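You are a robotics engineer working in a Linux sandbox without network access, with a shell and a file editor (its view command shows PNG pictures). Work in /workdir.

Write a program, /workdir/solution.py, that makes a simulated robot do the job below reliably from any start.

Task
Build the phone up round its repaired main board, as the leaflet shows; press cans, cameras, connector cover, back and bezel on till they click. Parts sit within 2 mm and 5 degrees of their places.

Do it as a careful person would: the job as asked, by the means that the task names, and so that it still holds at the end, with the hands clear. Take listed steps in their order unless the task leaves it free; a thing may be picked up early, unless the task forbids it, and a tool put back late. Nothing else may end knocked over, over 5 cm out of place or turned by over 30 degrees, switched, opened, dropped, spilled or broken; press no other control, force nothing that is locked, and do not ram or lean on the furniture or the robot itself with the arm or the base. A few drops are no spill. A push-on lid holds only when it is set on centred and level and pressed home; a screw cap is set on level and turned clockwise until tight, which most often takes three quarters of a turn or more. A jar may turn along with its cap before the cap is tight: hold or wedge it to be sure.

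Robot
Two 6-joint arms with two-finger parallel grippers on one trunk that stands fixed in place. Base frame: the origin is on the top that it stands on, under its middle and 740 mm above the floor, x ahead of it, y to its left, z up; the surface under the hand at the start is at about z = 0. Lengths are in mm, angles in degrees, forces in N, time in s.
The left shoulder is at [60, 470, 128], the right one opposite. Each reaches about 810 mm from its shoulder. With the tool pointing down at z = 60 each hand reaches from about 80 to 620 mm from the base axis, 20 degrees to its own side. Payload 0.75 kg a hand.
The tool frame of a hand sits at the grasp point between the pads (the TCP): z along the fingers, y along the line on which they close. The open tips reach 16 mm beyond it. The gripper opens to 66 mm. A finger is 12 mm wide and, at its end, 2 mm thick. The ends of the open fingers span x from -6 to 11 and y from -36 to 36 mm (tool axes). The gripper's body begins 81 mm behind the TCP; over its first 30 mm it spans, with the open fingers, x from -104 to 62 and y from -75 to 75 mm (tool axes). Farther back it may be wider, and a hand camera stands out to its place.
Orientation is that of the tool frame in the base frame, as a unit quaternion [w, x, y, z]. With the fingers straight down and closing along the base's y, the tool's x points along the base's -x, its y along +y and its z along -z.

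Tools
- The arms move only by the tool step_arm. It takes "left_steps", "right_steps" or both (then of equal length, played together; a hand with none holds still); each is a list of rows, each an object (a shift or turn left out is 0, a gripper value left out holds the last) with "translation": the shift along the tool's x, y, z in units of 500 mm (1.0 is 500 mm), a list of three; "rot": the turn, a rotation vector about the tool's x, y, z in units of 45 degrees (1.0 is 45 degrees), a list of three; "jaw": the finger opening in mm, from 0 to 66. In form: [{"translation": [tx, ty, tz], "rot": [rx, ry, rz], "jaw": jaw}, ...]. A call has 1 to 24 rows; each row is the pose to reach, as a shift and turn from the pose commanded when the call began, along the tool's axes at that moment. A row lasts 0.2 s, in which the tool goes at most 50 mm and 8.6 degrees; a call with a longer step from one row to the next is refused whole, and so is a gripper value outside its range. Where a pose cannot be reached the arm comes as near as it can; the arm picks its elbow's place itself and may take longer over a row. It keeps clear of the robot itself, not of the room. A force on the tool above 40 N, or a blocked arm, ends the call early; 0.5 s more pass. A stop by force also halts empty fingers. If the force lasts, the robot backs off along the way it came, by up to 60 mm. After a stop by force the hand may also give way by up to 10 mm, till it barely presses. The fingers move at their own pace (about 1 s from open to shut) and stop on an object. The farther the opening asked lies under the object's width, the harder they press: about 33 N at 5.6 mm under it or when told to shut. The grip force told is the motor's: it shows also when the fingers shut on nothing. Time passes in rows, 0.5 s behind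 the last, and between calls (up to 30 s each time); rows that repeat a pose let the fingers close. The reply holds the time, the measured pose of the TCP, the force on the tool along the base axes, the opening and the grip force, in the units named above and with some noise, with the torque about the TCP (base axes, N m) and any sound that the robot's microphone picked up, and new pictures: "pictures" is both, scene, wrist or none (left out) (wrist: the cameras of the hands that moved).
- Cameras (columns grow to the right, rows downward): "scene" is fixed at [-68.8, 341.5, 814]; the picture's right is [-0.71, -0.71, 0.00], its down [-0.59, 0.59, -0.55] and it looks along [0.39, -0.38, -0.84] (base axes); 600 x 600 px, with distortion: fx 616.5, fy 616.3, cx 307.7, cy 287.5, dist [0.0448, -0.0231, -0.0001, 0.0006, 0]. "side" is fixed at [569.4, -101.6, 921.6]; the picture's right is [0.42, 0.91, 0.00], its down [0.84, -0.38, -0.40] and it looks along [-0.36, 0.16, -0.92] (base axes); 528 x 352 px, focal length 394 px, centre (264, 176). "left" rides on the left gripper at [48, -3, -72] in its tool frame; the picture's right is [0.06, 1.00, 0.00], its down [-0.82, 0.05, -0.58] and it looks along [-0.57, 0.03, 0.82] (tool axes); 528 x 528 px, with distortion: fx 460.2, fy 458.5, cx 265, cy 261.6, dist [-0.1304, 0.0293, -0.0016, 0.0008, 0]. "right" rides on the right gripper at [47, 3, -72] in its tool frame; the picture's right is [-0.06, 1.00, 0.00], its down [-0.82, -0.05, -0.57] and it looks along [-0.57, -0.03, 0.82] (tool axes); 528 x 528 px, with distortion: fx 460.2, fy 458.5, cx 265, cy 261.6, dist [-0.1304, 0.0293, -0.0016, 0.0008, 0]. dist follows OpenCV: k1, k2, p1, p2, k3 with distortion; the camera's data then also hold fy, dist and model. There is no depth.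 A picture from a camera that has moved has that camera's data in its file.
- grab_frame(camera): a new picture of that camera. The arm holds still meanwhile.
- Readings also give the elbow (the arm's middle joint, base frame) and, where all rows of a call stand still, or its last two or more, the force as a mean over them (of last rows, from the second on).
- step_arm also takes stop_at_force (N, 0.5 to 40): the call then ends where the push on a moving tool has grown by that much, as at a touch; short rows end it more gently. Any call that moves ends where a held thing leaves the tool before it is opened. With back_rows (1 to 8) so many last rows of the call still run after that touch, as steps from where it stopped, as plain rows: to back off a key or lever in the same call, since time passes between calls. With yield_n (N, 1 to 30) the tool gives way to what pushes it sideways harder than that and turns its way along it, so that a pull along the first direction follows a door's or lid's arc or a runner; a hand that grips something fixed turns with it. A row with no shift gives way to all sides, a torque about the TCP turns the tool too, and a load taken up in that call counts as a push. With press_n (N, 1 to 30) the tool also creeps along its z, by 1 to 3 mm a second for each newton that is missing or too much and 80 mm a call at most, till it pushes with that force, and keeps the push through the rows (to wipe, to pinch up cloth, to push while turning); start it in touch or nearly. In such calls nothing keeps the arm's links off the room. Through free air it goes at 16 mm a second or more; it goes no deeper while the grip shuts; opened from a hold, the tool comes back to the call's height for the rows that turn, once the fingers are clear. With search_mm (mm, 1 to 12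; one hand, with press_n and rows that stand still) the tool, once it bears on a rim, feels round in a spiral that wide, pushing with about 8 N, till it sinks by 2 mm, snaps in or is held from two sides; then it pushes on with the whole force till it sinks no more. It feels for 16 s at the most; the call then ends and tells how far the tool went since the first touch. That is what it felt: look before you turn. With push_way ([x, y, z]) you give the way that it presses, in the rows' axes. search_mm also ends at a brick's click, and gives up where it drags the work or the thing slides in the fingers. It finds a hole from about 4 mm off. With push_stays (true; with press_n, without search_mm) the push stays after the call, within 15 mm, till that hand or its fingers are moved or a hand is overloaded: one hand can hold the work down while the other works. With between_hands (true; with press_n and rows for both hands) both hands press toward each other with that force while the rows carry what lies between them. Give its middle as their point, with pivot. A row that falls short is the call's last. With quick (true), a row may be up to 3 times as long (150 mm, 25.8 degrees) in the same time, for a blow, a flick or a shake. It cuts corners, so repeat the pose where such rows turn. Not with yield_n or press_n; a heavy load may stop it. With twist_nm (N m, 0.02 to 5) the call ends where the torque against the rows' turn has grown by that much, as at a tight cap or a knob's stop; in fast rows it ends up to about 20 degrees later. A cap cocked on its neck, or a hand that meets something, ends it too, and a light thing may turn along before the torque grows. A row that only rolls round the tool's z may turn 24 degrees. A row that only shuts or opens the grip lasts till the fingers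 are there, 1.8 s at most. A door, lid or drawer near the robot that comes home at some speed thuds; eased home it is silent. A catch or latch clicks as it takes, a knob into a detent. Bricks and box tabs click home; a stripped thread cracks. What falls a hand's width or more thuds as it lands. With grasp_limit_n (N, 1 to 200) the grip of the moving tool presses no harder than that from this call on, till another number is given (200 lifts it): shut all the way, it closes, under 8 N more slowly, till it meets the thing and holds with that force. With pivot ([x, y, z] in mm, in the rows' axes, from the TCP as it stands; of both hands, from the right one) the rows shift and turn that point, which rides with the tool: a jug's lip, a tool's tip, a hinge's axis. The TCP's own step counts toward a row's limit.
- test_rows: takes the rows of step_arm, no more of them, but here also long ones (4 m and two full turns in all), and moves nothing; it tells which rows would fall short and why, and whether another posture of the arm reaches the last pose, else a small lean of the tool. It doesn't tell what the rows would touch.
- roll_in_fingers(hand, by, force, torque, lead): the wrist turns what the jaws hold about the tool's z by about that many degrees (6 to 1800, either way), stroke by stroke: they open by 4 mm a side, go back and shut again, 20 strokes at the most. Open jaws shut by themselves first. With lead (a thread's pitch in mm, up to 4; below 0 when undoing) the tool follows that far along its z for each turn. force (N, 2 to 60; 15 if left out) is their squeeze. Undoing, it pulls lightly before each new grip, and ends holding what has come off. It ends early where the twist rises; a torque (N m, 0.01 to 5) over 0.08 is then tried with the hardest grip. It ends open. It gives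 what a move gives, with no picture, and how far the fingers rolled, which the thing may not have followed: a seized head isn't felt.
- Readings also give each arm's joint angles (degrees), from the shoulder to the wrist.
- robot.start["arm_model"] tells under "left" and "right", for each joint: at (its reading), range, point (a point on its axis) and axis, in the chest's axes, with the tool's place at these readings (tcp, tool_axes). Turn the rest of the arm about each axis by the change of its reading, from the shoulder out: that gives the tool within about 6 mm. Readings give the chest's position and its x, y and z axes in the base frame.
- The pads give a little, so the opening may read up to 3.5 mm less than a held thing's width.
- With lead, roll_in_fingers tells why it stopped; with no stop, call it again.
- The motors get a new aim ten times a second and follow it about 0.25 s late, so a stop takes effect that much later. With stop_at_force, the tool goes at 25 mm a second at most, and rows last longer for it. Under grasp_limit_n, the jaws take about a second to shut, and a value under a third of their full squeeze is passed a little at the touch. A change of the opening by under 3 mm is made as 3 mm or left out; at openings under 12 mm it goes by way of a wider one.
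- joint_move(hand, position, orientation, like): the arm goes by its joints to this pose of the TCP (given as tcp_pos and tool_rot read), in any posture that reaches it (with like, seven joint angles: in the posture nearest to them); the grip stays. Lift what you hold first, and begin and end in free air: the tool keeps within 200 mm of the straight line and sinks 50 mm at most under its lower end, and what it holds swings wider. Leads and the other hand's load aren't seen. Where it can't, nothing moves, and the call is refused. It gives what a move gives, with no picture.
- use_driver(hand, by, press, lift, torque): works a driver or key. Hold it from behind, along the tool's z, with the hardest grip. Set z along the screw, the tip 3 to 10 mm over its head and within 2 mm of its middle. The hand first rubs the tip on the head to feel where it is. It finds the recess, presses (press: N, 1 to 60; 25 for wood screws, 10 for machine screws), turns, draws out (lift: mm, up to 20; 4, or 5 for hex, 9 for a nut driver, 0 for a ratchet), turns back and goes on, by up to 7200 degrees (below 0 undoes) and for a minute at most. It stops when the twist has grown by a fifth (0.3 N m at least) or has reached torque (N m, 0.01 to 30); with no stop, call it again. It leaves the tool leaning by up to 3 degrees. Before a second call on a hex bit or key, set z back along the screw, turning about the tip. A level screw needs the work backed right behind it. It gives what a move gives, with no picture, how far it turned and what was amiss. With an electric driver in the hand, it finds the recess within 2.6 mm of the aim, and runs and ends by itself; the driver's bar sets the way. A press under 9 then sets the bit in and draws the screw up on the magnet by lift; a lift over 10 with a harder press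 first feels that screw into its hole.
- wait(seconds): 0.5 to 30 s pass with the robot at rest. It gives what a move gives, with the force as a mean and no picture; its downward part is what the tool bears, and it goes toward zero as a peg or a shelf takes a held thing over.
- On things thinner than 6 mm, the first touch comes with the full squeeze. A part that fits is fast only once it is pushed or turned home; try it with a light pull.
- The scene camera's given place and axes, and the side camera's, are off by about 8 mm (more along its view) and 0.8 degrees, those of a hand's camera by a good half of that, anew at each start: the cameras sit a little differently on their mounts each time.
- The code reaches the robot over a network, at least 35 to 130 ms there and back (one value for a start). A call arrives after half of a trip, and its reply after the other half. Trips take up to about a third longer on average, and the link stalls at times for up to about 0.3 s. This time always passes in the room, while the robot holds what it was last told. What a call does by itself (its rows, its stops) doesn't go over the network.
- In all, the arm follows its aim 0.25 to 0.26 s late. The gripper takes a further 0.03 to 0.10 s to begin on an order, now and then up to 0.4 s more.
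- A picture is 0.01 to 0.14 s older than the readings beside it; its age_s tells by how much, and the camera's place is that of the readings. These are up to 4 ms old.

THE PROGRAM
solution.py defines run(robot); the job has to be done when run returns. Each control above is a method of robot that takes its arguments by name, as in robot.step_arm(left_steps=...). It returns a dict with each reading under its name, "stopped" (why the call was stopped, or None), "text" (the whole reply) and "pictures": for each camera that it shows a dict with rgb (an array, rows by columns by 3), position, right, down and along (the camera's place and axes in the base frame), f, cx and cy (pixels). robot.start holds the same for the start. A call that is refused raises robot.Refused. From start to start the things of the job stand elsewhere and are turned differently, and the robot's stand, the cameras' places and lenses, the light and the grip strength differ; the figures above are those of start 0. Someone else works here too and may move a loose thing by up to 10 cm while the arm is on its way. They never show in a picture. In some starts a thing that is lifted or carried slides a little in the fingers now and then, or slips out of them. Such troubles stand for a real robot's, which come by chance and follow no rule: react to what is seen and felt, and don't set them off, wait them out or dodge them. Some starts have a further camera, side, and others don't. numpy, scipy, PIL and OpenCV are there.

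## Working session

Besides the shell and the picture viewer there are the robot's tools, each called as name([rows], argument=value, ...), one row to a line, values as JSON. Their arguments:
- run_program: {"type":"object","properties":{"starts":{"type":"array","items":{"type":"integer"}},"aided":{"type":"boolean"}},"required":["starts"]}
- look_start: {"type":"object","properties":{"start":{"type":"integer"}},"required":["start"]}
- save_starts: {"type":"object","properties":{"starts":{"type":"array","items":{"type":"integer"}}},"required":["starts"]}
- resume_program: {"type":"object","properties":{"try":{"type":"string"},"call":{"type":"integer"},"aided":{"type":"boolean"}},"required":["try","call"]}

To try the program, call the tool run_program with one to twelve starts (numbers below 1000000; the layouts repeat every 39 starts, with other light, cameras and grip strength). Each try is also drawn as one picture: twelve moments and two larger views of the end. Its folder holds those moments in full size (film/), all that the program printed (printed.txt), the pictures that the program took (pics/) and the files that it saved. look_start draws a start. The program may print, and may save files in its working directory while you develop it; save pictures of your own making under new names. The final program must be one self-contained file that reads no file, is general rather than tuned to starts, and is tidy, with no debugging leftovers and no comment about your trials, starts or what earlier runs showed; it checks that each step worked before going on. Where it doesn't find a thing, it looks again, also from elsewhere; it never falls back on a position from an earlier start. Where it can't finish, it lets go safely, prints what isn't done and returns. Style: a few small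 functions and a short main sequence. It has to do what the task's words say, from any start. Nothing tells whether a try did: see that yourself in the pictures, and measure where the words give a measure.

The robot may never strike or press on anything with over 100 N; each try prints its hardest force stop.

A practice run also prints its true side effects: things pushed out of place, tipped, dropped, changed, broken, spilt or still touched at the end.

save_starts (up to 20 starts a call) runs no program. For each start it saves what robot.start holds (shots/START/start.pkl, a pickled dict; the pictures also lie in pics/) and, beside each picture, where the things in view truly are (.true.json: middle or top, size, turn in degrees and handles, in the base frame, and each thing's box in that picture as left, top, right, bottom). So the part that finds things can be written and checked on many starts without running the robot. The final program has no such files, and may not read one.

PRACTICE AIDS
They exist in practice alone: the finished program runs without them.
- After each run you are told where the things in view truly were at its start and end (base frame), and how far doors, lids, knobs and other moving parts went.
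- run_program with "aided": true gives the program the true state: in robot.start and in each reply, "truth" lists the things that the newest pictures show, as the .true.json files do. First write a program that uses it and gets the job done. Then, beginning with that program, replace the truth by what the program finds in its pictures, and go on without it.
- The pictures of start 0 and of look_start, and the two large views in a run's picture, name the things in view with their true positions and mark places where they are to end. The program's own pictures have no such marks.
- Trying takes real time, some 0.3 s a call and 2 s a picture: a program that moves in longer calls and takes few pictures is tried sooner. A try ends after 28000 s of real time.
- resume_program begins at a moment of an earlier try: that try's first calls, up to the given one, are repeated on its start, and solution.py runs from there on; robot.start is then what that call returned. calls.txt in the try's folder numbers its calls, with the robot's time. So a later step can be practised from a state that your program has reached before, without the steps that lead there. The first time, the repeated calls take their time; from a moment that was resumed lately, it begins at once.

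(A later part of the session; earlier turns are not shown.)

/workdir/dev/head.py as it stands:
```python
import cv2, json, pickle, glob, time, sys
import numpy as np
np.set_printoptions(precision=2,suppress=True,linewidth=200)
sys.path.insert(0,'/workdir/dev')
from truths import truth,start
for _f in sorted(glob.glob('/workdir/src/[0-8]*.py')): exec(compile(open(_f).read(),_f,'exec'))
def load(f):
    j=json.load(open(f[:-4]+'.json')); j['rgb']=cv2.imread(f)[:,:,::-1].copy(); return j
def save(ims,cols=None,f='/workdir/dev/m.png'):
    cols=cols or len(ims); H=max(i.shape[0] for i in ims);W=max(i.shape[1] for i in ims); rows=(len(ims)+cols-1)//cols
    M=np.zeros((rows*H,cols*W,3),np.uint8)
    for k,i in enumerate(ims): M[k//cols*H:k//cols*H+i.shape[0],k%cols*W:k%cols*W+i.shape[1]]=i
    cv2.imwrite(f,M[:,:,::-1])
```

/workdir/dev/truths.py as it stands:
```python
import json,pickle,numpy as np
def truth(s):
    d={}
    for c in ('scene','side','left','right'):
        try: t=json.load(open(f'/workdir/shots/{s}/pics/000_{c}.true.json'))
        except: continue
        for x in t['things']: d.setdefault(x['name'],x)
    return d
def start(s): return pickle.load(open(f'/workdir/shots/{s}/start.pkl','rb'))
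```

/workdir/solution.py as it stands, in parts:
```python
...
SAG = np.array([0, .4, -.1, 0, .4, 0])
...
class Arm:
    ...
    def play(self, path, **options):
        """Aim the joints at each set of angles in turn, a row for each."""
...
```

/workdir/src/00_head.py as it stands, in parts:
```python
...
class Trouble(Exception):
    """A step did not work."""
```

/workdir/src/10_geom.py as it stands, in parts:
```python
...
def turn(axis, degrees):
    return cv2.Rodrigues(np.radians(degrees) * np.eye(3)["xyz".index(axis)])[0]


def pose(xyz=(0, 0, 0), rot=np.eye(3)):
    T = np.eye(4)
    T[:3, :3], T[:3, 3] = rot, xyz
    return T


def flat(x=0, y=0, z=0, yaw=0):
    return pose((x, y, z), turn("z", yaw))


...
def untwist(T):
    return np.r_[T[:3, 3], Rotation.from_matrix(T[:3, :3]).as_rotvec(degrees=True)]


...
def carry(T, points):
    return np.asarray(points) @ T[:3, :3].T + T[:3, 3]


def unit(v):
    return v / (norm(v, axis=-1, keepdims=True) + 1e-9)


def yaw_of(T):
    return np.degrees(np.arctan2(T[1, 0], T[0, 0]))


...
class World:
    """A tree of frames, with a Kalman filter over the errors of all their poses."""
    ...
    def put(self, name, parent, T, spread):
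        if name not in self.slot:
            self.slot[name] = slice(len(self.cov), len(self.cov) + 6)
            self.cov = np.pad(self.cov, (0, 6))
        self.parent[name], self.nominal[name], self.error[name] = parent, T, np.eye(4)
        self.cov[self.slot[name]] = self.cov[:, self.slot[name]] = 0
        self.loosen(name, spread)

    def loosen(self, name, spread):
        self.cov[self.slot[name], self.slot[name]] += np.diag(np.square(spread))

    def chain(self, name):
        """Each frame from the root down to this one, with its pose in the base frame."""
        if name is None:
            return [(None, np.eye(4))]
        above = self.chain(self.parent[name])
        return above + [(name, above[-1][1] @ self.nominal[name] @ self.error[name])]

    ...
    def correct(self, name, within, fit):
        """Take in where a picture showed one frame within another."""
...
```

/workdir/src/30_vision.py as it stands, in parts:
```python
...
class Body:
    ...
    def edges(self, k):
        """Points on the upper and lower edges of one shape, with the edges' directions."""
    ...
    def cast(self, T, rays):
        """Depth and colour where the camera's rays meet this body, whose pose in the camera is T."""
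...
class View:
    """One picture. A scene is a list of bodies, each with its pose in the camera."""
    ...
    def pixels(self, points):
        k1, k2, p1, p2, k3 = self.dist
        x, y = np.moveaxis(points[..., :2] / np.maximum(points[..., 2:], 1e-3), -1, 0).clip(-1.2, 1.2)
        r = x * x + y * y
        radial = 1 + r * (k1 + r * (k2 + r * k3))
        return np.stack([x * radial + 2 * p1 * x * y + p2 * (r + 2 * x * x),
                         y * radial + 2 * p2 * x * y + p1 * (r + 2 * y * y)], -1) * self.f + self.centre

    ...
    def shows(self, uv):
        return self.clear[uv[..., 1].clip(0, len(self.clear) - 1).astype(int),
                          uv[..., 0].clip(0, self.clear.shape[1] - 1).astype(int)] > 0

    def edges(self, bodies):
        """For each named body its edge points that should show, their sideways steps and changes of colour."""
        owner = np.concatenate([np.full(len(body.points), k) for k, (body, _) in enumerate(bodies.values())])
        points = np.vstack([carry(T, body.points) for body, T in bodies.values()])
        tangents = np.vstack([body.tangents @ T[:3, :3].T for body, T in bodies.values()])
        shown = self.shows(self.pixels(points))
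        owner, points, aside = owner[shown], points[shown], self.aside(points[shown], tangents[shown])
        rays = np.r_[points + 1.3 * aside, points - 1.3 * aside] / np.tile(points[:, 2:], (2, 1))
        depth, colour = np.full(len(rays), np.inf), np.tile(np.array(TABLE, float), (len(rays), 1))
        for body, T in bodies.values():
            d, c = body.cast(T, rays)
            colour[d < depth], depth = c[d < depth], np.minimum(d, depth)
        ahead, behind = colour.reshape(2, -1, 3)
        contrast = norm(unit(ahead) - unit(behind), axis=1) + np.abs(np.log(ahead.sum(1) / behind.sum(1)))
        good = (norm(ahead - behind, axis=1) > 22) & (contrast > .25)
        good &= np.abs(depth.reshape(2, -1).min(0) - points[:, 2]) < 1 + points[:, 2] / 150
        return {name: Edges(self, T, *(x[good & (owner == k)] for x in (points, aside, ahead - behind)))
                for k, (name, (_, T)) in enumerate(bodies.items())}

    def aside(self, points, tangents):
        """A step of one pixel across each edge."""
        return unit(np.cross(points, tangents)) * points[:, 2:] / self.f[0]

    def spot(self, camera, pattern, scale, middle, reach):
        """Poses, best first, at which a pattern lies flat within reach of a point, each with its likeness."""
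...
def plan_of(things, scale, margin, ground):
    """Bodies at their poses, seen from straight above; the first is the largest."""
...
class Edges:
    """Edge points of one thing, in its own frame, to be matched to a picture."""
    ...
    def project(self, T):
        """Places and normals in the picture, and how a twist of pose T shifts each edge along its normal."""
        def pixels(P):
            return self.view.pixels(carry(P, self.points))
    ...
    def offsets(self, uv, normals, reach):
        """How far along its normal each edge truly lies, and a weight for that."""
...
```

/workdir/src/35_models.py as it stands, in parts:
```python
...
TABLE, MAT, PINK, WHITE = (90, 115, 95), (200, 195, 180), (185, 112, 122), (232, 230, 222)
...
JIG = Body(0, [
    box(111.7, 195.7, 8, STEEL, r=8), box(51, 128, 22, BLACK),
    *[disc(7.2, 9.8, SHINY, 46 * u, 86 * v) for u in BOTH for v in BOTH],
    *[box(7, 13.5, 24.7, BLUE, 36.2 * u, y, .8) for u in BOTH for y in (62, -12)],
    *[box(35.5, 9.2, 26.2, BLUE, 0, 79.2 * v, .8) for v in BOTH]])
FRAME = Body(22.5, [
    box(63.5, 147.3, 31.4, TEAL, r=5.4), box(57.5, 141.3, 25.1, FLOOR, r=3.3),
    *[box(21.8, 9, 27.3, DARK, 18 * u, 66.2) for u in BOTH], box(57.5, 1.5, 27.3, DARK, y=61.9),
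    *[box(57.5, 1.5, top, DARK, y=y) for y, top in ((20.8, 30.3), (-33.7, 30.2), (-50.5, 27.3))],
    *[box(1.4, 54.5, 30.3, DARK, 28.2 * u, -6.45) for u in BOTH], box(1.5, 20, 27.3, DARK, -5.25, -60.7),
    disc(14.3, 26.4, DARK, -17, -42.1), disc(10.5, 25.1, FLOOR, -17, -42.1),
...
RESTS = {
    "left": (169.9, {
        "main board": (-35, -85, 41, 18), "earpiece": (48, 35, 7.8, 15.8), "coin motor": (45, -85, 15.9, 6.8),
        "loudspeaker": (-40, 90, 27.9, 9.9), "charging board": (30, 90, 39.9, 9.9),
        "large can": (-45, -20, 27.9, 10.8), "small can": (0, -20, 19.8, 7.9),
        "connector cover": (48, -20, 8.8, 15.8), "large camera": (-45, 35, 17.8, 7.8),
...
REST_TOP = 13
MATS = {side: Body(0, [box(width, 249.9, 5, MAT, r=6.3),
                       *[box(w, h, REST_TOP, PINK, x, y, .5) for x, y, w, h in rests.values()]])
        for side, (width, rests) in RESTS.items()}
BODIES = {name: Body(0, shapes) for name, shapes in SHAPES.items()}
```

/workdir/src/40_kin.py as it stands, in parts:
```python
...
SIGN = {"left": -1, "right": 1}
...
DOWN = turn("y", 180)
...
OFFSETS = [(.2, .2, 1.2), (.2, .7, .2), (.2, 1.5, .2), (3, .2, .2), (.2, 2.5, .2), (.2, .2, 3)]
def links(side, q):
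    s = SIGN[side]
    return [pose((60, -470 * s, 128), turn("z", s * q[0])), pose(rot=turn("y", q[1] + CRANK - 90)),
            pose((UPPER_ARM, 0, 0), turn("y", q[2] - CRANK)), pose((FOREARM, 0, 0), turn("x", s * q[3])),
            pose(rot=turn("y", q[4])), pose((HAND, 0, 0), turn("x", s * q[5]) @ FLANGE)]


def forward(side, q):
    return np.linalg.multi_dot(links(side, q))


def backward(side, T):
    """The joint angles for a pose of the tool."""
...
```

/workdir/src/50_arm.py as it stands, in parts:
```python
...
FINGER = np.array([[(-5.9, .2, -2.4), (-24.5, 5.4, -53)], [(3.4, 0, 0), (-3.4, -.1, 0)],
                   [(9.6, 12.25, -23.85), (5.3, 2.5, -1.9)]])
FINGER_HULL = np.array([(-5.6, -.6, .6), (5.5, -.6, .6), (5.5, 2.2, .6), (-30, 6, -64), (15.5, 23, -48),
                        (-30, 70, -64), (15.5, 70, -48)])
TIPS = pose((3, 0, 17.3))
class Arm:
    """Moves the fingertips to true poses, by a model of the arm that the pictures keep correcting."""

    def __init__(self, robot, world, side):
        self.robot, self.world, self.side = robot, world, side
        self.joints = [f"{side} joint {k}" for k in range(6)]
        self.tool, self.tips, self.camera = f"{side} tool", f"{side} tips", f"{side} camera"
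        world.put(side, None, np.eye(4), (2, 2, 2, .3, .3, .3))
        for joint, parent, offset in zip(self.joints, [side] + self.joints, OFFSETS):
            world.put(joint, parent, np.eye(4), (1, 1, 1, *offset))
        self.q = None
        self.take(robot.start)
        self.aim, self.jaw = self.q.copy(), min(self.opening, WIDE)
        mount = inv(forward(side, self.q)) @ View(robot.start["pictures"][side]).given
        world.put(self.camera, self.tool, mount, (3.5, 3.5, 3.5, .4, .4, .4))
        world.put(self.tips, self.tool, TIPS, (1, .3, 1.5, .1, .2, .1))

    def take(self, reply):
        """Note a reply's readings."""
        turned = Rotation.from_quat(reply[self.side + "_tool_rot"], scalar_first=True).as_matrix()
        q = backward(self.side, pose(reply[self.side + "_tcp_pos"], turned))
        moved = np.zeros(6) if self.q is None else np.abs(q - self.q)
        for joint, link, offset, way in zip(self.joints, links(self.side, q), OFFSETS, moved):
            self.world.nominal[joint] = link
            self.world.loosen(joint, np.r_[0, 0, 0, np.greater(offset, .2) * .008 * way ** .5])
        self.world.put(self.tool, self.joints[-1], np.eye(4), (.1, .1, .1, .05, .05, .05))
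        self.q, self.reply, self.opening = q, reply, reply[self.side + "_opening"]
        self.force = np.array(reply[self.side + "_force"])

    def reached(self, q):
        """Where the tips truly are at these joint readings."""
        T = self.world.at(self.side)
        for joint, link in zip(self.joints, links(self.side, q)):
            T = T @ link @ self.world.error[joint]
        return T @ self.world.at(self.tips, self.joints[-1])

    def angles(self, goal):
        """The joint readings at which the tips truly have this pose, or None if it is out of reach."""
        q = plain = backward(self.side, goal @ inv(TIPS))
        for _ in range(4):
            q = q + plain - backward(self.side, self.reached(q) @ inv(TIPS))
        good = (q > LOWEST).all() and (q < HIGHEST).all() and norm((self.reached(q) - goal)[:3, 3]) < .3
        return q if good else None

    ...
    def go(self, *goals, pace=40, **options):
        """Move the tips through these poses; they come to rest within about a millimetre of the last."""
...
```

View /workdir/dev/m.png

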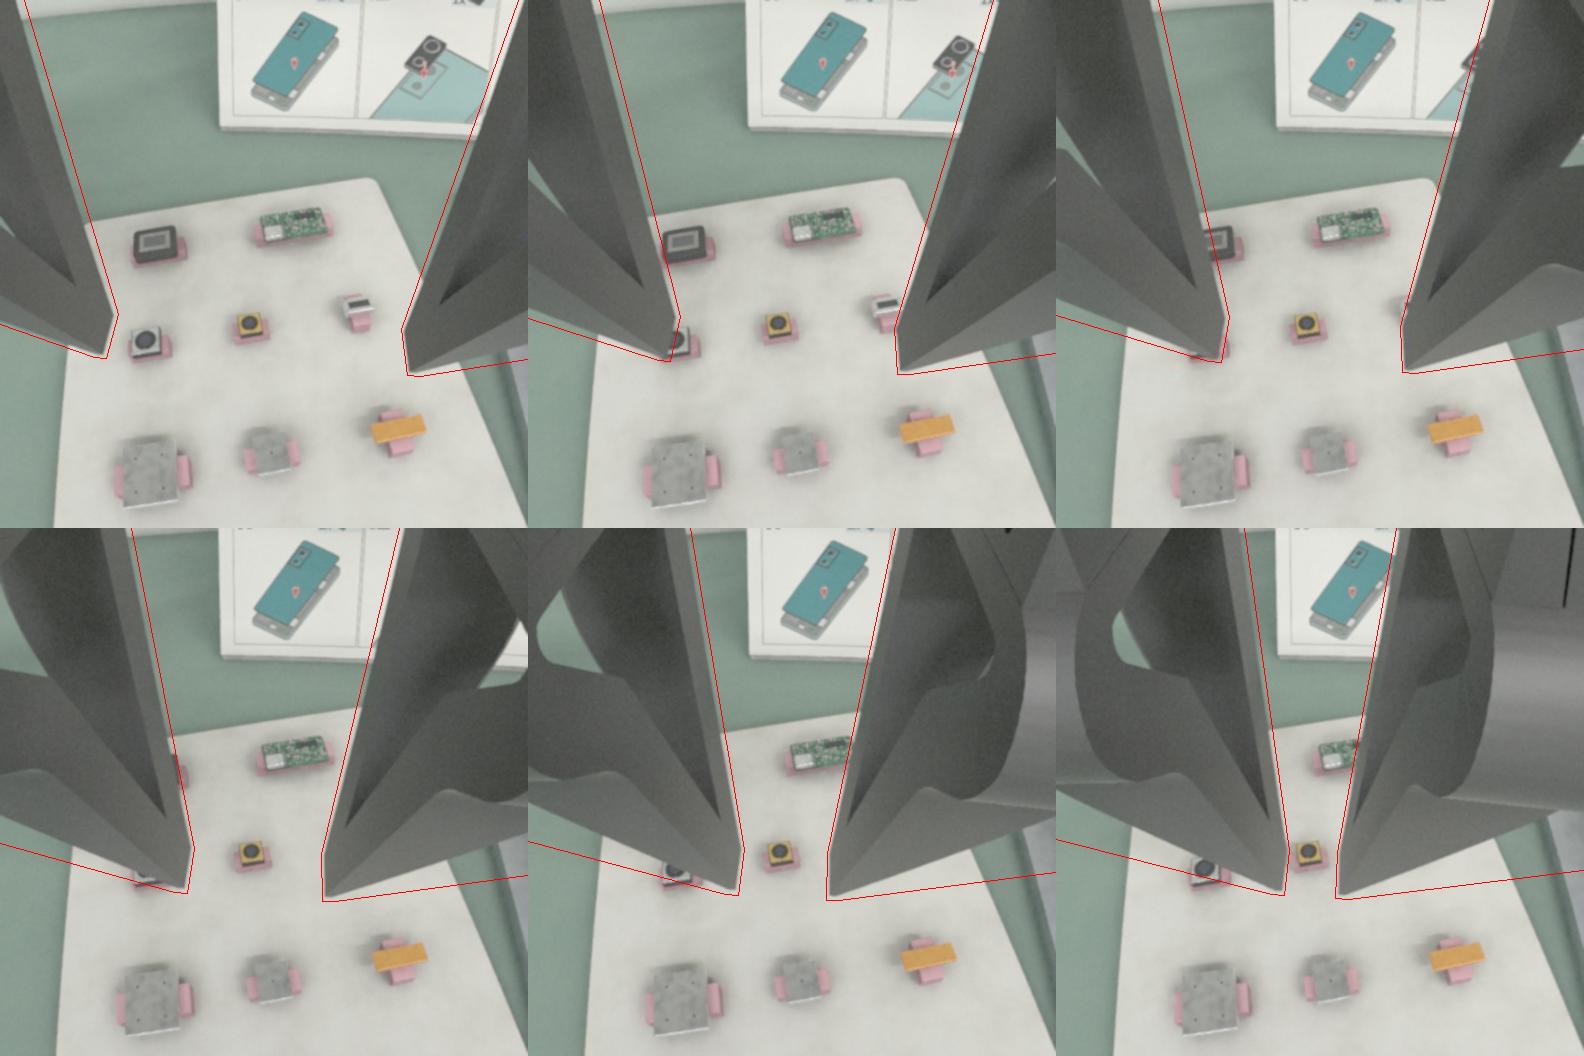

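```bash
cd /workdir; python3 - <<'E'
s=open('src/30_vision.py').read()
a=s.index('    def edges(self, bodies):'); b=s.index('    def aside(')
s=s[:a]+'''    def edges(self, body, T, scene):
        """The edge points of a body that should show in a scene, with the change of colour at each."""
        points, tangents = carry(T, body.points), body.tangents @ T[:3, :3].T
        shown = self.shows(self.pixels(points))
        points, aside = points[shown], self.aside(points[shown], tangents[shown])
        rays = np.r_[points + 1.3 * aside, points - 1.3 * aside] / np.tile(points[:, 2:], (2, 1))
        depth, colour = np.full(len(rays), np.inf), np.tile(np.array(TABLE, float), (len(rays), 1))
        for other, P in scene:
            d, c = other.cast(P, rays)
            colour[d < depth], depth = c[d < depth], np.minimum(d, depth)
        ahead, behind = colour.reshape(2, -1, 3)
        contrast = norm(unit(ahead) - unit(behind), axis=1) + np.abs(np.log(ahead.sum(1) / behind.sum(1)))
        good = (norm(ahead - behind, axis=1) > 22) & (contrast > .25)
        good &= np.abs(depth.reshape(2, -1).min(0) - points[:, 2]) < 1 + points[:, 2] / 150
        return Edges(self, T, points[good], aside[good], (ahead - behind)[good])

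'''+s[b:]
open('src/30_vision.py','w').write(s)

s=open('src/50_arm.py').read()
s=s.replace('''        mount = inv(forward(side, self.q)) @ View(robot.start["pictures"][side]).given
        world.put(self.camera, self.tool, mount, (3.5, 3.5, 3.5, .4, .4, .4))
''','''        self.mount = inv(forward(side, self.q)) @ View(robot.start["pictures"][side]).given
        world.put(self.camera, self.tool, self.mount, (3.5, 3.5, 3.5, .4, .4, .4))
''')
a=s.index('    def take('); b=s.index('    def reached(')
s=s[:a]+'''    def note(self, tool):
        """Note a reading of the tool's pose."""
        q = backward(self.side, tool)
        moved, self.q = np.zeros(6) if self.q is None else np.abs(q - self.q), q
        for joint, link, offset, way in zip(self.joints, links(self.side, q), OFFSETS, moved):
            self.world.nominal[joint] = link
            self.world.loosen(joint, np.r_[0, 0, 0, np.greater(offset, .2) * .008 * way ** .5])
        self.world.put(self.tool, self.joints[-1], np.eye(4), (.1, .1, .1, .05, .05, .05))

    def take(self, reply):
        turned = Rotation.from_quat(reply[self.side + "_tool_rot"], scalar_first=True).as_matrix()
        self.note(pose(reply[self.side + "_tcp_pos"], turned))
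        self.reply, self.opening = reply, reply[self.side + "_opening"]

    def picture(self):
        view = View(self.robot.grab_frame(camera=self.side)["pictures"][self.side])
        self.note(view.given @ inv(self.mount))
        return view

    def see(self):
        """A picture from this hand, with the fingers blanked out."""
        view = self.picture()
        for hull in self.both(FINGER_HULL):
            uv = view.pixels(carry(self.world.at(self.tips, self.camera), hull))
            cv2.fillConvexPoly(view.clear, cv2.convexHull(uv.astype(np.int32)), 0)
        return view

    def both(self, points, opening=None):
        """Points of one finger, for both fingers."""
        moved = points + (0, (self.opening if opening is None else opening) / 2, 0)
        return np.array([moved, moved * (1, -1, 1)])

    def see_fingers(self):
        """Learn where the fingers are before the camera; they must stand against a light ground."""
        view, T = self.picture(), self.world.at(self.tips, self.camera)
        one, other = carry(T, self.both(FINGER))
        start, end = np.r_[one, other[:, ::-1]].transpose(1, 0, 2)
        points = np.linspace(start, end, 14).reshape(-1, 3)
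        aside = view.aside(points, np.tile(end - start, (14, 1)))
        fit = Edges(view, T, points, aside, np.full(points.shape, 40.)).fit(T, self.world.doubt(self.tips, self.camera))
        if fit.share > .55:
            self.world.correct(self.tips, self.camera, fit)
        return fit.share

'''+s[b:]
open('src/50_arm.py','w').write(s)
E
cat > src/60_bench.py <<'E'


# ---------------------------------------------------------------- the bench

PARKED = {side: pose((250, -380 * sign, 200), DOWN) for side, sign in SIGN.items()}
SEEN = .45  # the share of a thing's edges that must meet the picture


def facing(yaw, pitch=0):
    """Fingers down, turned about the vertical and leaning about the line on which they close."""
    return turn("z", yaw) @ turn("y", pitch) @ DOWN


class Bench:
    """The arms and all that is known of the things before them."""

    def __init__(self, robot):
        self.robot, self.world, self.bodies = robot, World(), {}
        self.arms = {side: Arm(robot, self.world, side) for side in SIGN}
        self.add("jig", JIG, None, np.eye(4), np.zeros(6))
        self.add("frame", FRAME, "jig", np.eye(4), (.4, .4, .1, .1, .1, .3))
        for side, (_, rests) in RESTS.items():
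            self.add(side + " mat", MATS[side], None, np.eye(4), np.zeros(6))
            for name, rest in rests.items():
                self.add(name, BODIES[name], side + " mat", flat(*rest[:2], REST_TOP), (.7, .7, .1, .3, .3, 1.5))

    def add(self, name, body, parent, T, spread):
        self.bodies[name] = body
        self.world.put(name, parent, T, spread)

    def upon(self, name):
        """This thing and all that it carries."""
        return [other for other in self.bodies if name in dict(self.world.chain(other))]

    def fit(self, view, arm, name, T=None, doubt=None):
        scene = {other: (body, self.world.at(other, arm.camera)) for other, body in self.bodies.items()}
        if T is None:
            T, doubt = scene[name][1], self.world.doubt(name, arm.camera)
        scene.update({other: (self.bodies[other], T @ self.world.at(other, name)) for other in self.upon(name)})
        return view.edges(self.bodies[name], T, scene.values()).fit(T, doubt)

    def look(self, arm, *names, view=None):
        """Correct the poses of these things by a picture. Gives the share of the last one's edges that met."""
        view = view or arm.see()
        for name in names:
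            fit = self.fit(view, arm, name)
            if fit.share > SEEN:
                self.world.correct(name, arm.camera, fit)
        return fit.share

    def pattern(self, name, scale, margin, ground):
        return plan_of([(self.bodies[other], self.world.at(other, name)) for other in self.upon(name)],
                       scale, margin, ground)

    def overlook(self):
        """Rough places of the jig and the mats, from the scene camera."""
        view = View(self.robot.grab_frame(camera="scene")["pictures"]["scene"])
        for name, height in ("jig", 22), ("left mat", 10), ("right mat", 10):
            found = view.spot(view.given, self.pattern(name, 3, 5, TABLE), 3, (300, 0, height), 330)[0][1]
            self.world.put(name, None, found @ flat(z=-height), (40, 40, .3, .05, .05, 10))

    def vantage(self, arm, point, distance, yaws):
        """Poses of the tips, in reach, from which the camera looks at a point."""
        for yaw in yaws:
            for pitch in 10, 0, -10, -20:
                rot = facing(yaw, pitch)
                goal = pose(point - rot @ (np.array([-.33, 0, .94]) * distance - (-45, 0, 89)), rot)
                if arm.angles(goal) is not None:
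                    yield goal
                    break

    def survey(self, arm, name, height):
        """Find the jig or a mat with a hand's camera, from its rough place on."""
        ahead = 55 * SIGN[arm.side]
        for goal in self.vantage(arm, self.world.at(name)[:3, 3], 260, (ahead, ahead / 3, ahead * 1.6)):
            arm.go(goal)
            view, camera = arm.see(), self.world.at(arm.camera)
            middle = self.world.at(name)[:3, 3] + (0, 0, height)
            for _, found in view.spot(camera, self.pattern(name, 3, 5, TABLE), 3, middle, 90)[:3]:
                T = inv(camera) @ found @ flat(z=-height)
                for spread in (5, 5, 10, 3, 3, 3), (1, 1, 2, 1, 1, 1):
                    fit = self.fit(view, arm, name, T, np.diag(np.square(spread)))
                    T = fit.pose
                if fit.share > SEEN:
                    self.world.put(name, None, flat(*found[:2, 3], 0, yaw_of(found)), (40, 40, .3, .05, .05, 10))
                    self.world.correct(name, arm.camera, fit)
                    return
        raise Trouble(f"the {name} was not found")

E
cat > dev/log.py <<'E'


import pickle, time, os, copy
np.set_printoptions(precision=2,suppress=True,linewidth=200)
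LOG=[]; SHOTS=[0]
def dump(): pickle.dump(LOG, open('log.pkl','wb'))
def _draw(view,edges,fit,tag):
    if not hasattr(view,'canvas'):
        view.canvas=cv2.resize(np.clip(255*(view.rgb.clip(0)/255.)**0.65,0,255).astype(np.uint8),None,fx=2,fy=2,interpolation=cv2.INTER_CUBIC); SHOTS[0]+=1; view.no=SHOTS[0]
    if len(edges.points)>1:
        uv,n,_=edges.project(fit.pose); d,w=edges.offsets(uv,n,2.5)
        for p,dd,ww in zip(uv,d,w):
            q=tuple(np.round((p+.5)*2-.5).astype(int)); col=(0,255,0) if ww>.1 and abs(dd)<.6 else (255,255,0) if ww>.1 and abs(dd)<1.2 else (255,0,0)
            cv2.rectangle(view.canvas,q,(q[0]+1,q[1]+1),col,-1)
    cv2.imwrite('v%03d.jpg'%view.no,view.canvas[::-1,::-1,::-1],[1,88])
_efit=Edges.fit; TAG=['']
def _fit(self,T,doubt):
    t=time.process_time(); f=_efit(self,T,doubt); t=time.process_time()-t
    _draw(self.view,self,f,TAG[0])
    print('  v%03d %-16s n%4d share %.2f'%(self.view.no,TAG[0],len(self.points),f.share),f.move,'sd',np.sqrt(np.diag(doubt))[[0,1,2,5]],'%.1fs'%t); TAG[0]='fingers'
    return f
Edges.fit=_fit
_bfit=Bench.fit
def _bf(self,view,arm,name,*a):
    TAG[0]=name; return _bfit(self,view,arm,name,*a)
Bench.fit=_bf
E
cat > dev/t.py <<'E'
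exec(open('/workdir/dev/head.py').read()); exec(open('/workdir/dev/log.py').read())
os.makedirs('/tmp/o',exist_ok=True); os.chdir('/tmp/o')
s=int(sys.argv[1])
L=pickle.load(open(f'/workdir/runs/011_start{s}/log.pkl','rb'))
class R:
    start=start(s)
    def grab_frame(self,camera): return self.cur
r=R(); r.cur=r.start; b=Bench(r); b.overlook()
A=b.arms['left']
def at(l): r.cur=l['r']; A.take(l['r'])
J=[l for l in L if l['tag']=='jaw']
for l in J[1:5]:
    at(l); A.see_fingers(); print(untwist(inv(inv(A.mount)@TIPS)@b.world.at(A.tips,A.camera)))
A.go=lambda g:None
at(J[0]); b.survey(A,'left mat',10)
for l in [l for l in L if l['tag']=='small'][:8]:
    at(l); b.look(A,'left mat','main board','large can','small camera')
print(b.world.at('main board')[:3,3],truth(s)['repaired main board']['centre'])
E
python3 dev/t.py 1
```

```text
  v001                  n  84 share 0.97 [ 1.22 -5.8   0.6  -0.21  0.14  0.45] sd [3.69 3.58 3.82 0.41] 0.1s
[ 1.22 -5.8   0.6  -0.21  0.14  0.45]
  v002 fingers          n  84 share 0.95 [ 0.   -0.   -0.    0.01  0.02  0.02] sd [0.11 0.05 0.17 0.16] 0.0s
[ 1.22 -5.8   0.59 -0.2   0.16  0.46]
  v003 fingers          n  84 share 0.90 [-0.02 -0.    0.04  0.01  0.    0.02] sd [0.09 0.03 0.13 0.13] 0.0s
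[ 1.2  -5.8   0.63 -0.19  0.16  0.48]
  v004 fingers          n  84 share 0.90 [-0.01 -0.    0.01 -0.01  0.01 -0.  ] sd [0.08 0.03 0.12 0.12] 0.0s
[ 1.2  -5.8   0.64 -0.2   0.17  0.48]
  v005 left mat         n 529 share 0.79 [-1.21  0.28 -2.08 -2.25 -2.14  0.48] sd [ 5.  5. 10.  3.] 0.2s
  v005 left mat         n 572 share 0.79 [-0.02 -0.07  0.05  0.02 -0.04 -0.03] sd [1. 1. 2. 1.] 0.0s
  v006 left mat         n 288 share 0.80 [-1.52  0.18 -0.41 -0.12  0.32  0.03] sd [4.99 1.93 1.61 0.37] 0.2s
  v006 main board       n1428 share 0.94 [ 0.    0.03 -0.01 -0.   -0.02  0.01] sd [0.71 0.71 0.24 1.5 ] 0.1s
  v006 large can        n 122 share 0.43 [ 0.03  1.22  0.03 -0.04  0.01  0.08] sd [0.71 0.71 0.17 1.5 ] 0.0s
  v006 small camera     n  73 share 0.87 [-0.03  0.1   0.01  0.02  0.   -0.03] sd [0.71 0.71 0.21 1.5 ] 0.0s
  v007 left mat         n 303 share 0.86 [-0.08  0.42 -0.02  0.01 -0.02  0.04] sd [0.34 0.34 0.31 0.11] 0.0s
  v007 main board       n1400 share 0.92 [ 0.01  0.04 -0.   -0.02 -0.    0.  ] sd [0.12 0.11 0.18 0.19] 0.0s
  v007 large can        n 118 share 0.40 [-0.21  1.45  0.03 -0.05  0.01 -0.13] sd [0.7  0.7  0.15 1.5 ] 0.0s
  v007 small camera     n 122 share 0.86 [ 0.06  0.01  0.05  0.04 -0.02 -0.09] sd [0.17 0.2  0.17 1.26] 0.0s
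  v008 left mat         n 586 share 0.87 [-0.47  0.16 -0.15  0.04  0.04  0.03] sd [0.69 0.52 0.41 0.13] 0.1s
  v008 main board       n 973 share 0.89 [ 0.01 -0.04 -0.   -0.   -0.01 -0.02] sd [0.15 0.16 0.23 0.15] 0.0s
  v008 large can        n  96 share 0.42 [-0.22  1.03  0.03 -0.01 -0.    0.49] sd [0.7  0.7  0.16 1.5 ] 0.0s
  v008 small camera     n 132 share 0.86 [-0.01 -0.01  0.    0.01 -0.01  0.06] sd [0.13 0.18 0.14 1.04] 0.0s
  v009 left mat         n 513 share 0.79 [-0.23 -0.05 -0.09  0.01  0.05 -0.01] sd [0.42 0.55 0.55 0.09] 0.1s
  v009 main board       n 361 share 0.86 [-0.02 -0.08  0.13 -0.02 -0.03 -0.02] sd [0.12 0.18 0.27 0.12] 0.0s
  v009 large can        n   0 share nan None sd [0.7  0.71 0.18 1.5 ] 0.0s
  v009 small camera     n 143 share 0.88 [-0.05 -0.03  0.04  0.01  0.    0.04] sd [0.11 0.16 0.14 0.92] 0.0s
  v010 left mat         n 482 share 0.72 [ 0.25  0.07 -0.07 -0.   -0.02 -0.02] sd [0.47 0.39 0.34 0.08] 0.1s
  v010 main board       n   0 share nan None sd [0.14 0.13 0.22 0.11] 0.0s
  v010 large can        n 137 share 0.76 [ 0.05 -0.17  0.   -0.01  0.02  0.32] sd [0.71 0.71 0.2  1.5 ] 0.1s
  v010 small camera     n 130 share 0.87 [-0.01 -0.01  0.01  0.    0.   -0.04] sd [0.11 0.16 0.17 0.81] 0.0s
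  v011 left mat         n 180 share 0.77 [-0.09 -0.22  0.04 -0.03 -0.01 -0.01] sd [0.4  0.41 0.47 0.1 ] 0.1s
  v011 main board       n   0 share nan None sd [0.2  0.13 0.31 0.12] 0.0s
  v011 large can        n   0 share nan None sd [0.17 0.14 0.26 0.45] 0.0s
  v011 small camera     n 144 share 0.86 [-0.01 -0.08  0.11 -0.01 -0.    0.01] sd [0.1  0.13 0.19 0.73] 0.0s
  v012 left mat         n 176 share 0.88 [-0.25  0.57 -0.17  0.04  0.   -0.  ] sd [0.63 0.57 0.35 0.11] 0.0s
  v012 main board       n   0 share nan None sd [0.2  0.09 0.33 0.12] 0.0s
  v012 large can        n   0 share nan None sd [0.17 0.13 0.24 0.45] 0.0s
  v012 small camera     n 114 share 0.86 [ 0.03 -0.07  0.11 -0.03 -0.03  0.04] sd [0.09 0.11 0.19 0.63] 0.0s
  v013 left mat         n 416 share 0.81 [ 0.22 -0.14  0.04  0.01  0.01 -0.04] sd [0.61 0.5  0.53 0.1 ] 0.1s
  v013 main board       n  44 share 0.89 [ 0.02  0.03 -0.02 -0.    0.01  0.  ] sd [0.1  0.16 0.2  0.11] 0.0s
  v013 large can        n  47 share 0.45 [ 0.04  0.03 -0.02  0.    0.02 -0.  ] sd [0.14 0.18 0.18 0.45] 0.0s
  v013 small camera     n 128 share 0.84 [-0.01 -0.01  0.05  0.01  0.    0.01] sd [0.11 0.14 0.15 0.57] 0.0s
[251.21 228.58  13.01] [245.0, 223.0, 16.0]
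```

```bash
cd /workdir; cat > dev/show.py <<'E'
#!/usr/bin/env python3
# usage: show.py dir cols x0 y0 x1 y1 scale n n n ...   (crop in 528-px rotated coords)
import sys,cv2,numpy as np,glob
d=sys.argv[1]; 
if not d.startswith('/'): d=sorted(glob.glob(f'/workdir/runs/*{d}'))[-1]
cols=int(sys.argv[2]); x0,y0,x1,y1=[int(x)*2 for x in sys.argv[3:7]]; sc=float(sys.argv[7]); ims=[]
for n in sys.argv[8:]:
    f=glob.glob(f'{d}/**/v{int(n):03d}.jpg',recursive=True)[0]
    im=cv2.resize(cv2.imread(f)[y0:y1,x0:x1],None,fx=sc/2,fy=sc/2,interpolation=cv2.INTER_AREA if sc<2 else cv2.INTER_CUBIC); cv2.putText(im,n,(3,16),0,.55,(0,0,255),2); ims.append(im)
while len(ims)%cols: ims.append(ims[0]*0)
cv2.imwrite('/workdir/dev/m.png',np.vstack([np.hstack(ims[k:k+cols]) for k in range(0,len(ims),cols)]))
E
chmod +x dev/show.py; dev/show.py /tmp/o 2 0 150 528 528 1.5 6 7
```

```text
(no output)
```

View /workdir/dev/m.png

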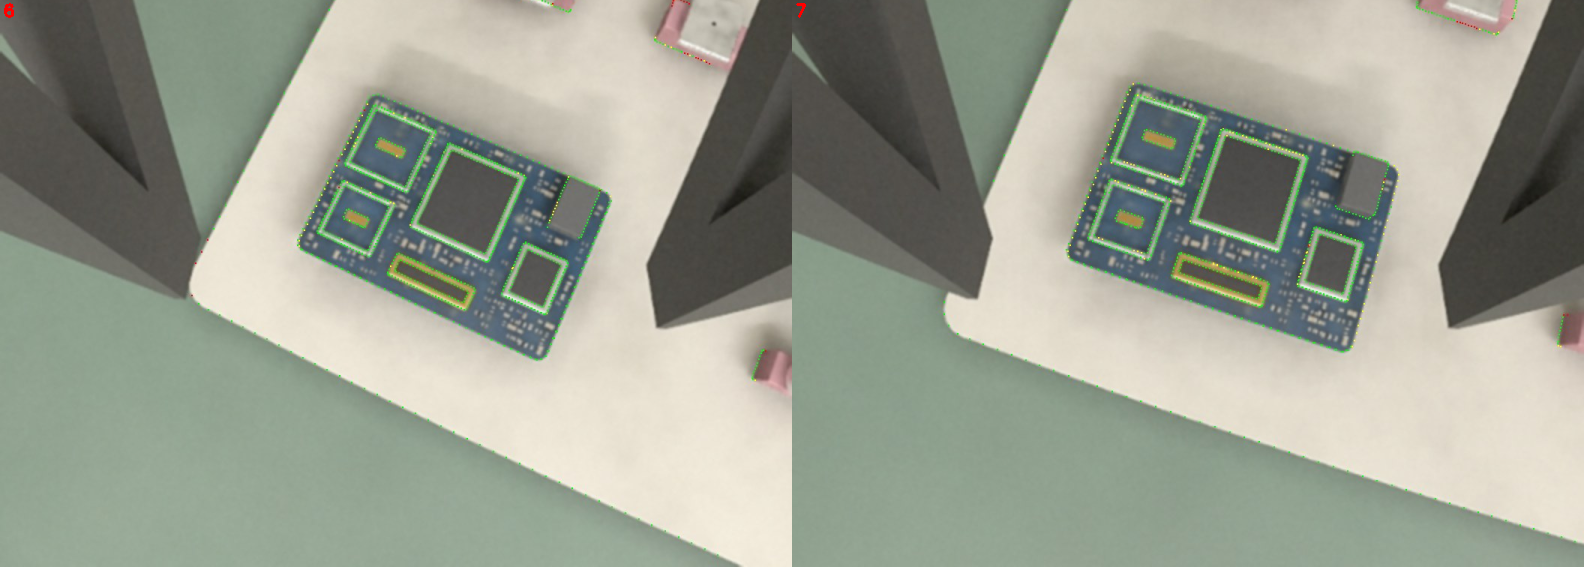

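```bash
cd /workdir; cat > dev/e9.py <<'E'
def run(robot):
    b=Bench(robot); world=b.world; A=b.arms['left']; B=b.arms['right']
    B.go(PARKED['right']); A.go(PARKED['left']); b.overlook()
    b.survey(A,'left mat',10)
    A.see_fingers(); A.jaw=30; A.play([A.aim]*4); A.see_fingers(); A.jaw=66
    b.survey(A,'jig',22)
    b.look(A,'jig','frame')
    rng=np.random.default_rng(0)
    def here(): return world.at(A.tips)[:3,3]
    def ctl(goal,kp,lim,ki,rows,back):
        rest=forward(A.side,A.aim-SAG); tr=[]
        def q(off): return backward(A.side,pose(rest[:3,3]+off,rest[:3,:3]))+SAG
        for k in range(12):
            miss=goal-here(); tr.append(np.r_[miss,A.reply['clock']])
            rest[:3,3]+=np.array(ki)*miss
            off=np.clip(np.array(kp)*miss,-np.array(lim),lim)
            A.play([q(off)]*rows+[q(0)]*back)
        miss=goal-here(); tr.append(np.r_[miss,A.reply['clock']])
        return np.array(tr)
    V={'I':((0,0,0),(1,1,1),(.7,.7,.7),2,0),
       'PI':((2.5,2.5,5),(1.3,1.3,4),(.25,.25,.3),2,0),
       'P':((3,3,6),(1.5,1.5,4),(.0,.0,.0),2,0),
       'Plat':((3,3,0),(1.5,1.5,4),(.2,.2,.0),2,0),
       'pulse':((4,4,8),(1.8,1.8,5),(.2,.2,.2),3,1)}
    for rep in range(3):
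      for place in ('mat','phone'):
        for name,v in V.items():
            c=world.at('left mat' if place=='mat' else 'jig')[:3,3]+np.r_[rng.uniform(-30,30,2),0]; c[2]=55
            for p in (0,-15,-22):
                R=facing(-90 if place=='phone' else -70,p)
                if A.angles(pose(c+(0,0,25),R)) is not None and A.angles(pose(c,R)) is not None: break
            else: continue
            A.go(pose(c+(0,0,25),R)); A.go(pose(c,R),pace=8)
            tr=ctl(c,*v); LOG.append(dict(tag=name,place=place,tr=tr))
      dump()
E
cat > mk.sh <<'E'
#!/bin/bash
cd /workdir; cat src/[0-8]*.py dev/log.py dev/$1.py > solution.py; python3 -m py_compile solution.py && echo built
E
chmod +x mk.sh; ./mk.sh e9
```

```text
built
```

run_program(starts=[1,3,31])

```text
start 1: the program ran to its end; ended at 504 s after 431 calls; force stops 0; side effects: none; picture: runs/016_start1/film.png
truly, at the start (base frame, mm): repaired main board middle [245.0, 223.0, 16.0], turned -103.0 degrees; phone earpiece middle [344.0, 116.0, 15.0], turned -103.0 degrees; coin motor middle [227.0, 145.0, 15.0], turned -103.0 degrees; loudspeaker box middle [416.0, 190.0, 16.0], turned -103.0 degrees; small charging board middle [401.0, 121.0, 15.0], turned -103.0 degrees; flat phone battery middle [242.0, -165.0, 15.0], turned -102.0 degrees; charging coil plate middle [320.0, -182.0, 13.0], turned -102.0 degrees; sim card carrier middle [406.0, -188.0, 15.0], turned -102.0 degrees; large shield can middle [310.0, 218.0, 14.0], turned -103.0 degrees; small shield can middle [300.0, 174.0, 14.0], turned -103.0 degrees; connector cover middle [290.0, 128.0, 14.0], turned -103.0 degrees; large camera middle [364.0, 206.0, 15.0], turned -103.0 degrees; small camera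 middle [354.0, 163.0, 15.0], turned -103.0 degrees; teal phone back middle [271.0, -269.0, 14.0], turned -102.0 degrees; camera bezel middle [396.0, -259.0, 14.0], turned -102.0 degrees; open phone frame middle [308.0, 0.0, 27.0], turned -90.0 degrees
truly, at the end (base frame, mm): repaired main board middle [245.0, 223.0, 16.0], turned -103.0 degrees; phone earpiece middle [344.0, 116.0, 15.0], turned -103.0 degrees; coin motor middle [227.0, 145.0, 15.0], turned -103.0 degrees; loudspeaker box middle [416.0, 190.0, 16.0], turned -103.0 degrees; small charging board middle [401.0, 121.0, 15.0], turned -103.0 degrees; flat phone battery middle [242.0, -165.0, 15.0], turned -102.0 degrees; charging coil plate middle [320.0, -182.0, 13.0], turned -102.0 degrees; sim card carrier middle [406.0, -188.0, 15.0], turned -102.0 degrees; large shield can middle [310.0, 218.0, 14.0], turned -103.0 degrees; small shield can middle [300.0, 174.0, 14.0], turned -103.0 degrees; connector cover middle [290.0, 128.0, 14.0], turned -103.0 degrees; large camera middle [364.0, 206.0, 15.0], turned -103.0 degrees; small camera middle [354.0, 163.0, 15.0], turned -103.0 degrees; teal phone back middle [271.0, -269.0, 14.0], turned -102.0 degrees; camera bezel middle [396.0, -259.0, 14.0], turned -102.0 degrees; open phone frame middle [308.0, 0.0, 27.0], turned -90.0 degrees
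  v001 left mat         n 513 share 0.77 [ 0.21  0.18 -2.45 -2.14 -2.03 -0.83] sd [ 5.  5. 10.  3.] 0.2s
  v001 left mat         n 532 share 0.75 [-0.01 -0.   -0.02 -0.   -0.04  0.  ] sd [1. 1. 2. 1.] 0.0s
  v002 fingers          n  84 share 0.95 [ 1.26 -5.81  0.39 -0.21  0.2   0.45] sd [3.67 3.57 3.6  0.41] 0.1s
  v003 fingers          n  84 share 0.84 [-0.02 -0.01  0.04 -0.01 -0.01  0.  ] sd [0.09 0.06 0.14 0.15] 0.0s
  v004 jig              n 486 share 0.89 [-1.37 -0.25 -0.31 -0.07  0.3   2.25] sd [ 5.  5. 10.  3.] 0.2s
  v004 jig              n 491 share 0.89 [ 0.01 -0.01 -0.04  0.01 -0.02  0.01] sd [1. 1. 2. 1.] 0.0s
  v005 jig              n 495 share 0.88 [-0.02  0.    0.02 -0.02  0.02 -0.01] sd [0.29 0.28 0.32 0.12] 0.0s
  v005 frame            n1101 share 0.77 [ 0.03  0.08  0.02 -0.02  0.    0.01] sd [0.41 0.41 0.24 0.31] 0.0s

start 3: the program ran to its end; ended at 503 s after 431 calls; force stops 0; side effects: none; picture: runs/016_start3/film.png
truly, at the start (base frame, mm): repaired main board middle [154.0, 217.0, 16.0], turned -116.0 degrees; phone earpiece middle [225.0, 89.0, 15.0], turned -116.0 degrees; coin motor middle [119.0, 145.0, 15.0], turned -116.0 degrees; loudspeaker box middle [313.0, 144.0, 16.0], turned -116.0 degrees; small charging board middle [282.0, 81.0, 15.0], turned -116.0 degrees; flat phone battery middle [246.0, -191.0, 15.0], turned -106.0 degrees; charging coil plate middle [322.0, -214.0, 13.0], turned -106.0 degrees; sim card carrier middle [407.0, -226.0, 15.0], turned -106.0 degrees; large shield can middle [217.0, 197.0, 14.0], turned -116.0 degrees; small shield can middle [197.0, 157.0, 14.0], turned -116.0 degrees; connector cover middle [176.0, 114.0, 14.0], turned -116.0 degrees; large camera middle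 [266.0, 173.0, 15.0], turned -116.0 degrees; small camera middle [246.0, 132.0, 15.0], turned -116.0 degrees; teal phone back middle [267.0, -296.0, 14.0], turned -106.0 degrees; camera bezel middle [392.0, -296.0, 14.0], turned -106.0 degrees; open phone frame middle [308.0, -50.0, 27.0], turned -90.0 degrees
truly, at the end (base frame, mm): repaired main board middle [154.0, 217.0, 16.0], turned -116.0 degrees; phone earpiece middle [225.0, 89.0, 15.0], turned -116.0 degrees; coin motor middle [119.0, 145.0, 15.0], turned -116.0 degrees; loudspeaker box middle [313.0, 144.0, 16.0], turned -116.0 degrees; small charging board middle [282.0, 81.0, 15.0], turned -116.0 degrees; flat phone battery middle [246.0, -191.0, 15.0], turned -106.0 degrees; charging coil plate middle [322.0, -214.0, 13.0], turned -106.0 degrees; sim card carrier middle [407.0, -226.0, 15.0], turned -106.0 degrees; large shield can middle [217.0, 197.0, 14.0], turned -116.0 degrees; small shield can middle [197.0, 157.0, 14.0], turned -116.0 degrees; connector cover middle [176.0, 114.0, 14.0], turned -116.0 degrees; large camera middle [266.0, 173.0, 15.0], turned -116.0 degrees; small camera middle [246.0, 132.0, 15.0], turned -116.0 degrees; teal phone back middle [267.0, -296.0, 14.0], turned -106.0 degrees; camera bezel middle [392.0, -296.0, 14.0], turned -106.0 degrees; open phone frame middle [308.0, -50.0, 27.0], turned -90.0 degrees
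  v001 left mat         n 451 share 0.75 [-1.92 -0.57  0.49 -1.27  0.81 -1.09] sd [ 5.  5. 10.  3.] 0.2s
  v001 left mat         n 445 share 0.76 [-0.01 -0.    0.01 -0.02 -0.02 -0.01] sd [1. 1. 2. 1.] 0.0s
  v002 fingers          n  84 share 0.93 [ 1.47  1.52 -1.41  0.29  0.21  0.02] sd [3.67 3.57 3.59 0.41] 0.1s
  v003 fingers          n  84 share 0.91 [-0.   -0.02 -0.   -0.03  0.01 -0.02] sd [0.09 0.05 0.13 0.15] 0.0s
  v004 jig              n 466 share 0.83 [-1.84 -1.92  0.76 -0.1   0.03  0.13] sd [ 5.  5. 10.  3.] 0.2s
  v004 jig              n 463 share 0.83 [-0.01 -0.    0.03 -0.01  0.01 -0.  ] sd [1. 1. 2. 1.] 0.0s
  v005 jig              n 462 share 0.83 [-0.04  0.01  0.04 -0.02  0.02 -0.  ] sd [0.3  0.27 0.29 0.15] 0.0s
  v005 frame            n1195 share 0.68 [ 0.08 -0.02  0.03  0.    0.01  0.02] sd [0.42 0.41 0.21 0.32] 0.0s

start 31: the program ran to its end; ended at 522 s after 431 calls; force stops 0; side effects: none; picture: runs/016_start31/film.png
truly, at the start (base frame, mm): repaired main board middle [180.0, 137.0, 16.0], turned -69.0 degrees; phone earpiece middle [322.0, 102.0, 15.0], turned -69.0 degrees; coin motor middle [209.0, 62.0, 15.0], turned -69.0 degrees; loudspeaker box middle [342.0, 204.0, 16.0], turned -69.0 degrees; small charging board middle [367.0, 139.0, 15.0], turned -69.0 degrees; flat phone battery middle [225.0, -228.0, 15.0], turned -78.0 degrees; charging coil plate middle [303.0, -211.0, 13.0], turned -78.0 degrees; sim card carrier middle [383.0, -181.0, 15.0], turned -78.0 degrees; large shield can middle [237.0, 169.0, 14.0], turned -69.0 degrees; small shield can middle [253.0, 127.0, 14.0], turned -69.0 degrees; connector cover middle [270.0, 83.0, 14.0], turned -69.0 degrees; large camera middle [288.0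, 189.0, 15.0], turned -69.0 degrees; small camera middle [305.0, 147.0, 15.0], turned -69.0 degrees; teal phone back middle [294.0, -310.0, 14.0], turned -78.0 degrees; camera bezel middle [404.0, -250.0, 14.0], turned -78.0 degrees; open phone frame middle [308.0, -50.0, 27.0], turned -90.0 degrees
truly, at the end (base frame, mm): repaired main board middle [180.0, 137.0, 16.0], turned -69.0 degrees; phone earpiece middle [322.0, 102.0, 15.0], turned -69.0 degrees; coin motor middle [209.0, 62.0, 15.0], turned -69.0 degrees; loudspeaker box middle [342.0, 204.0, 16.0], turned -69.0 degrees; small charging board middle [367.0, 139.0, 15.0], turned -69.0 degrees; flat phone battery middle [225.0, -228.0, 15.0], turned -78.0 degrees; charging coil plate middle [303.0, -211.0, 13.0], turned -78.0 degrees; sim card carrier middle [383.0, -181.0, 15.0], turned -78.0 degrees; large shield can middle [237.0, 169.0, 14.0], turned -69.0 degrees; small shield can middle [253.0, 127.0, 14.0], turned -69.0 degrees; connector cover middle [270.0, 83.0, 14.0], turned -69.0 degrees; large camera middle [288.0, 189.0, 15.0], turned -69.0 degrees; small camera middle [305.0, 147.0, 15.0], turned -69.0 degrees; teal phone back middle [294.0, -310.0, 14.0], turned -78.0 degrees; camera bezel middle [404.0, -250.0, 14.0], turned -78.0 degrees; open phone frame middle [308.0, -50.0, 27.0], turned -90.0 degrees
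  v001 left mat         n 385 share 0.70 [-0.63 -2.11  1.89  3.95  2.1   3.41] sd [ 5.  5. 10.  3.] 0.2s
  v001 left mat         n 363 share 0.72 [ 0.01 -0.03  0.04  0.02  0.07  0.01] sd [1. 1. 2. 1.] 0.0s
  v002 fingers          n  84 share 0.91 [ 1.26 -4.95 -4.    0.12 -0.2   0.33] sd [3.67 3.57 3.61 0.41] 0.1s
  v003 fingers          n  84 share 0.92 [-0.02 -0.   -0.01 -0.02 -0.09  0.01] sd [0.11 0.06 0.13 0.17] 0.0s
  v004 jig              n 471 share 0.88 [-1.82  0.   -0.4   0.45  0.18  1.79] sd [ 5.  5. 10.  3.] 0.2s
  v004 jig              n 499 share 0.87 [ 0.    0.01  0.02 -0.    0.03 -0.  ] sd [1. 1. 2. 1.] 0.0s
  v005 jig              n 499 share 0.85 [-0.01  0.01 -0.02  0.03  0.02 -0.  ] sd [0.28 0.28 0.28 0.13] 0.0s
  v005 frame            n1193 share 0.73 [ 0.12 -0.06  0.02  0.    0.02  0.02] sd [0.42 0.41 0.22 0.31] 0.0s
```

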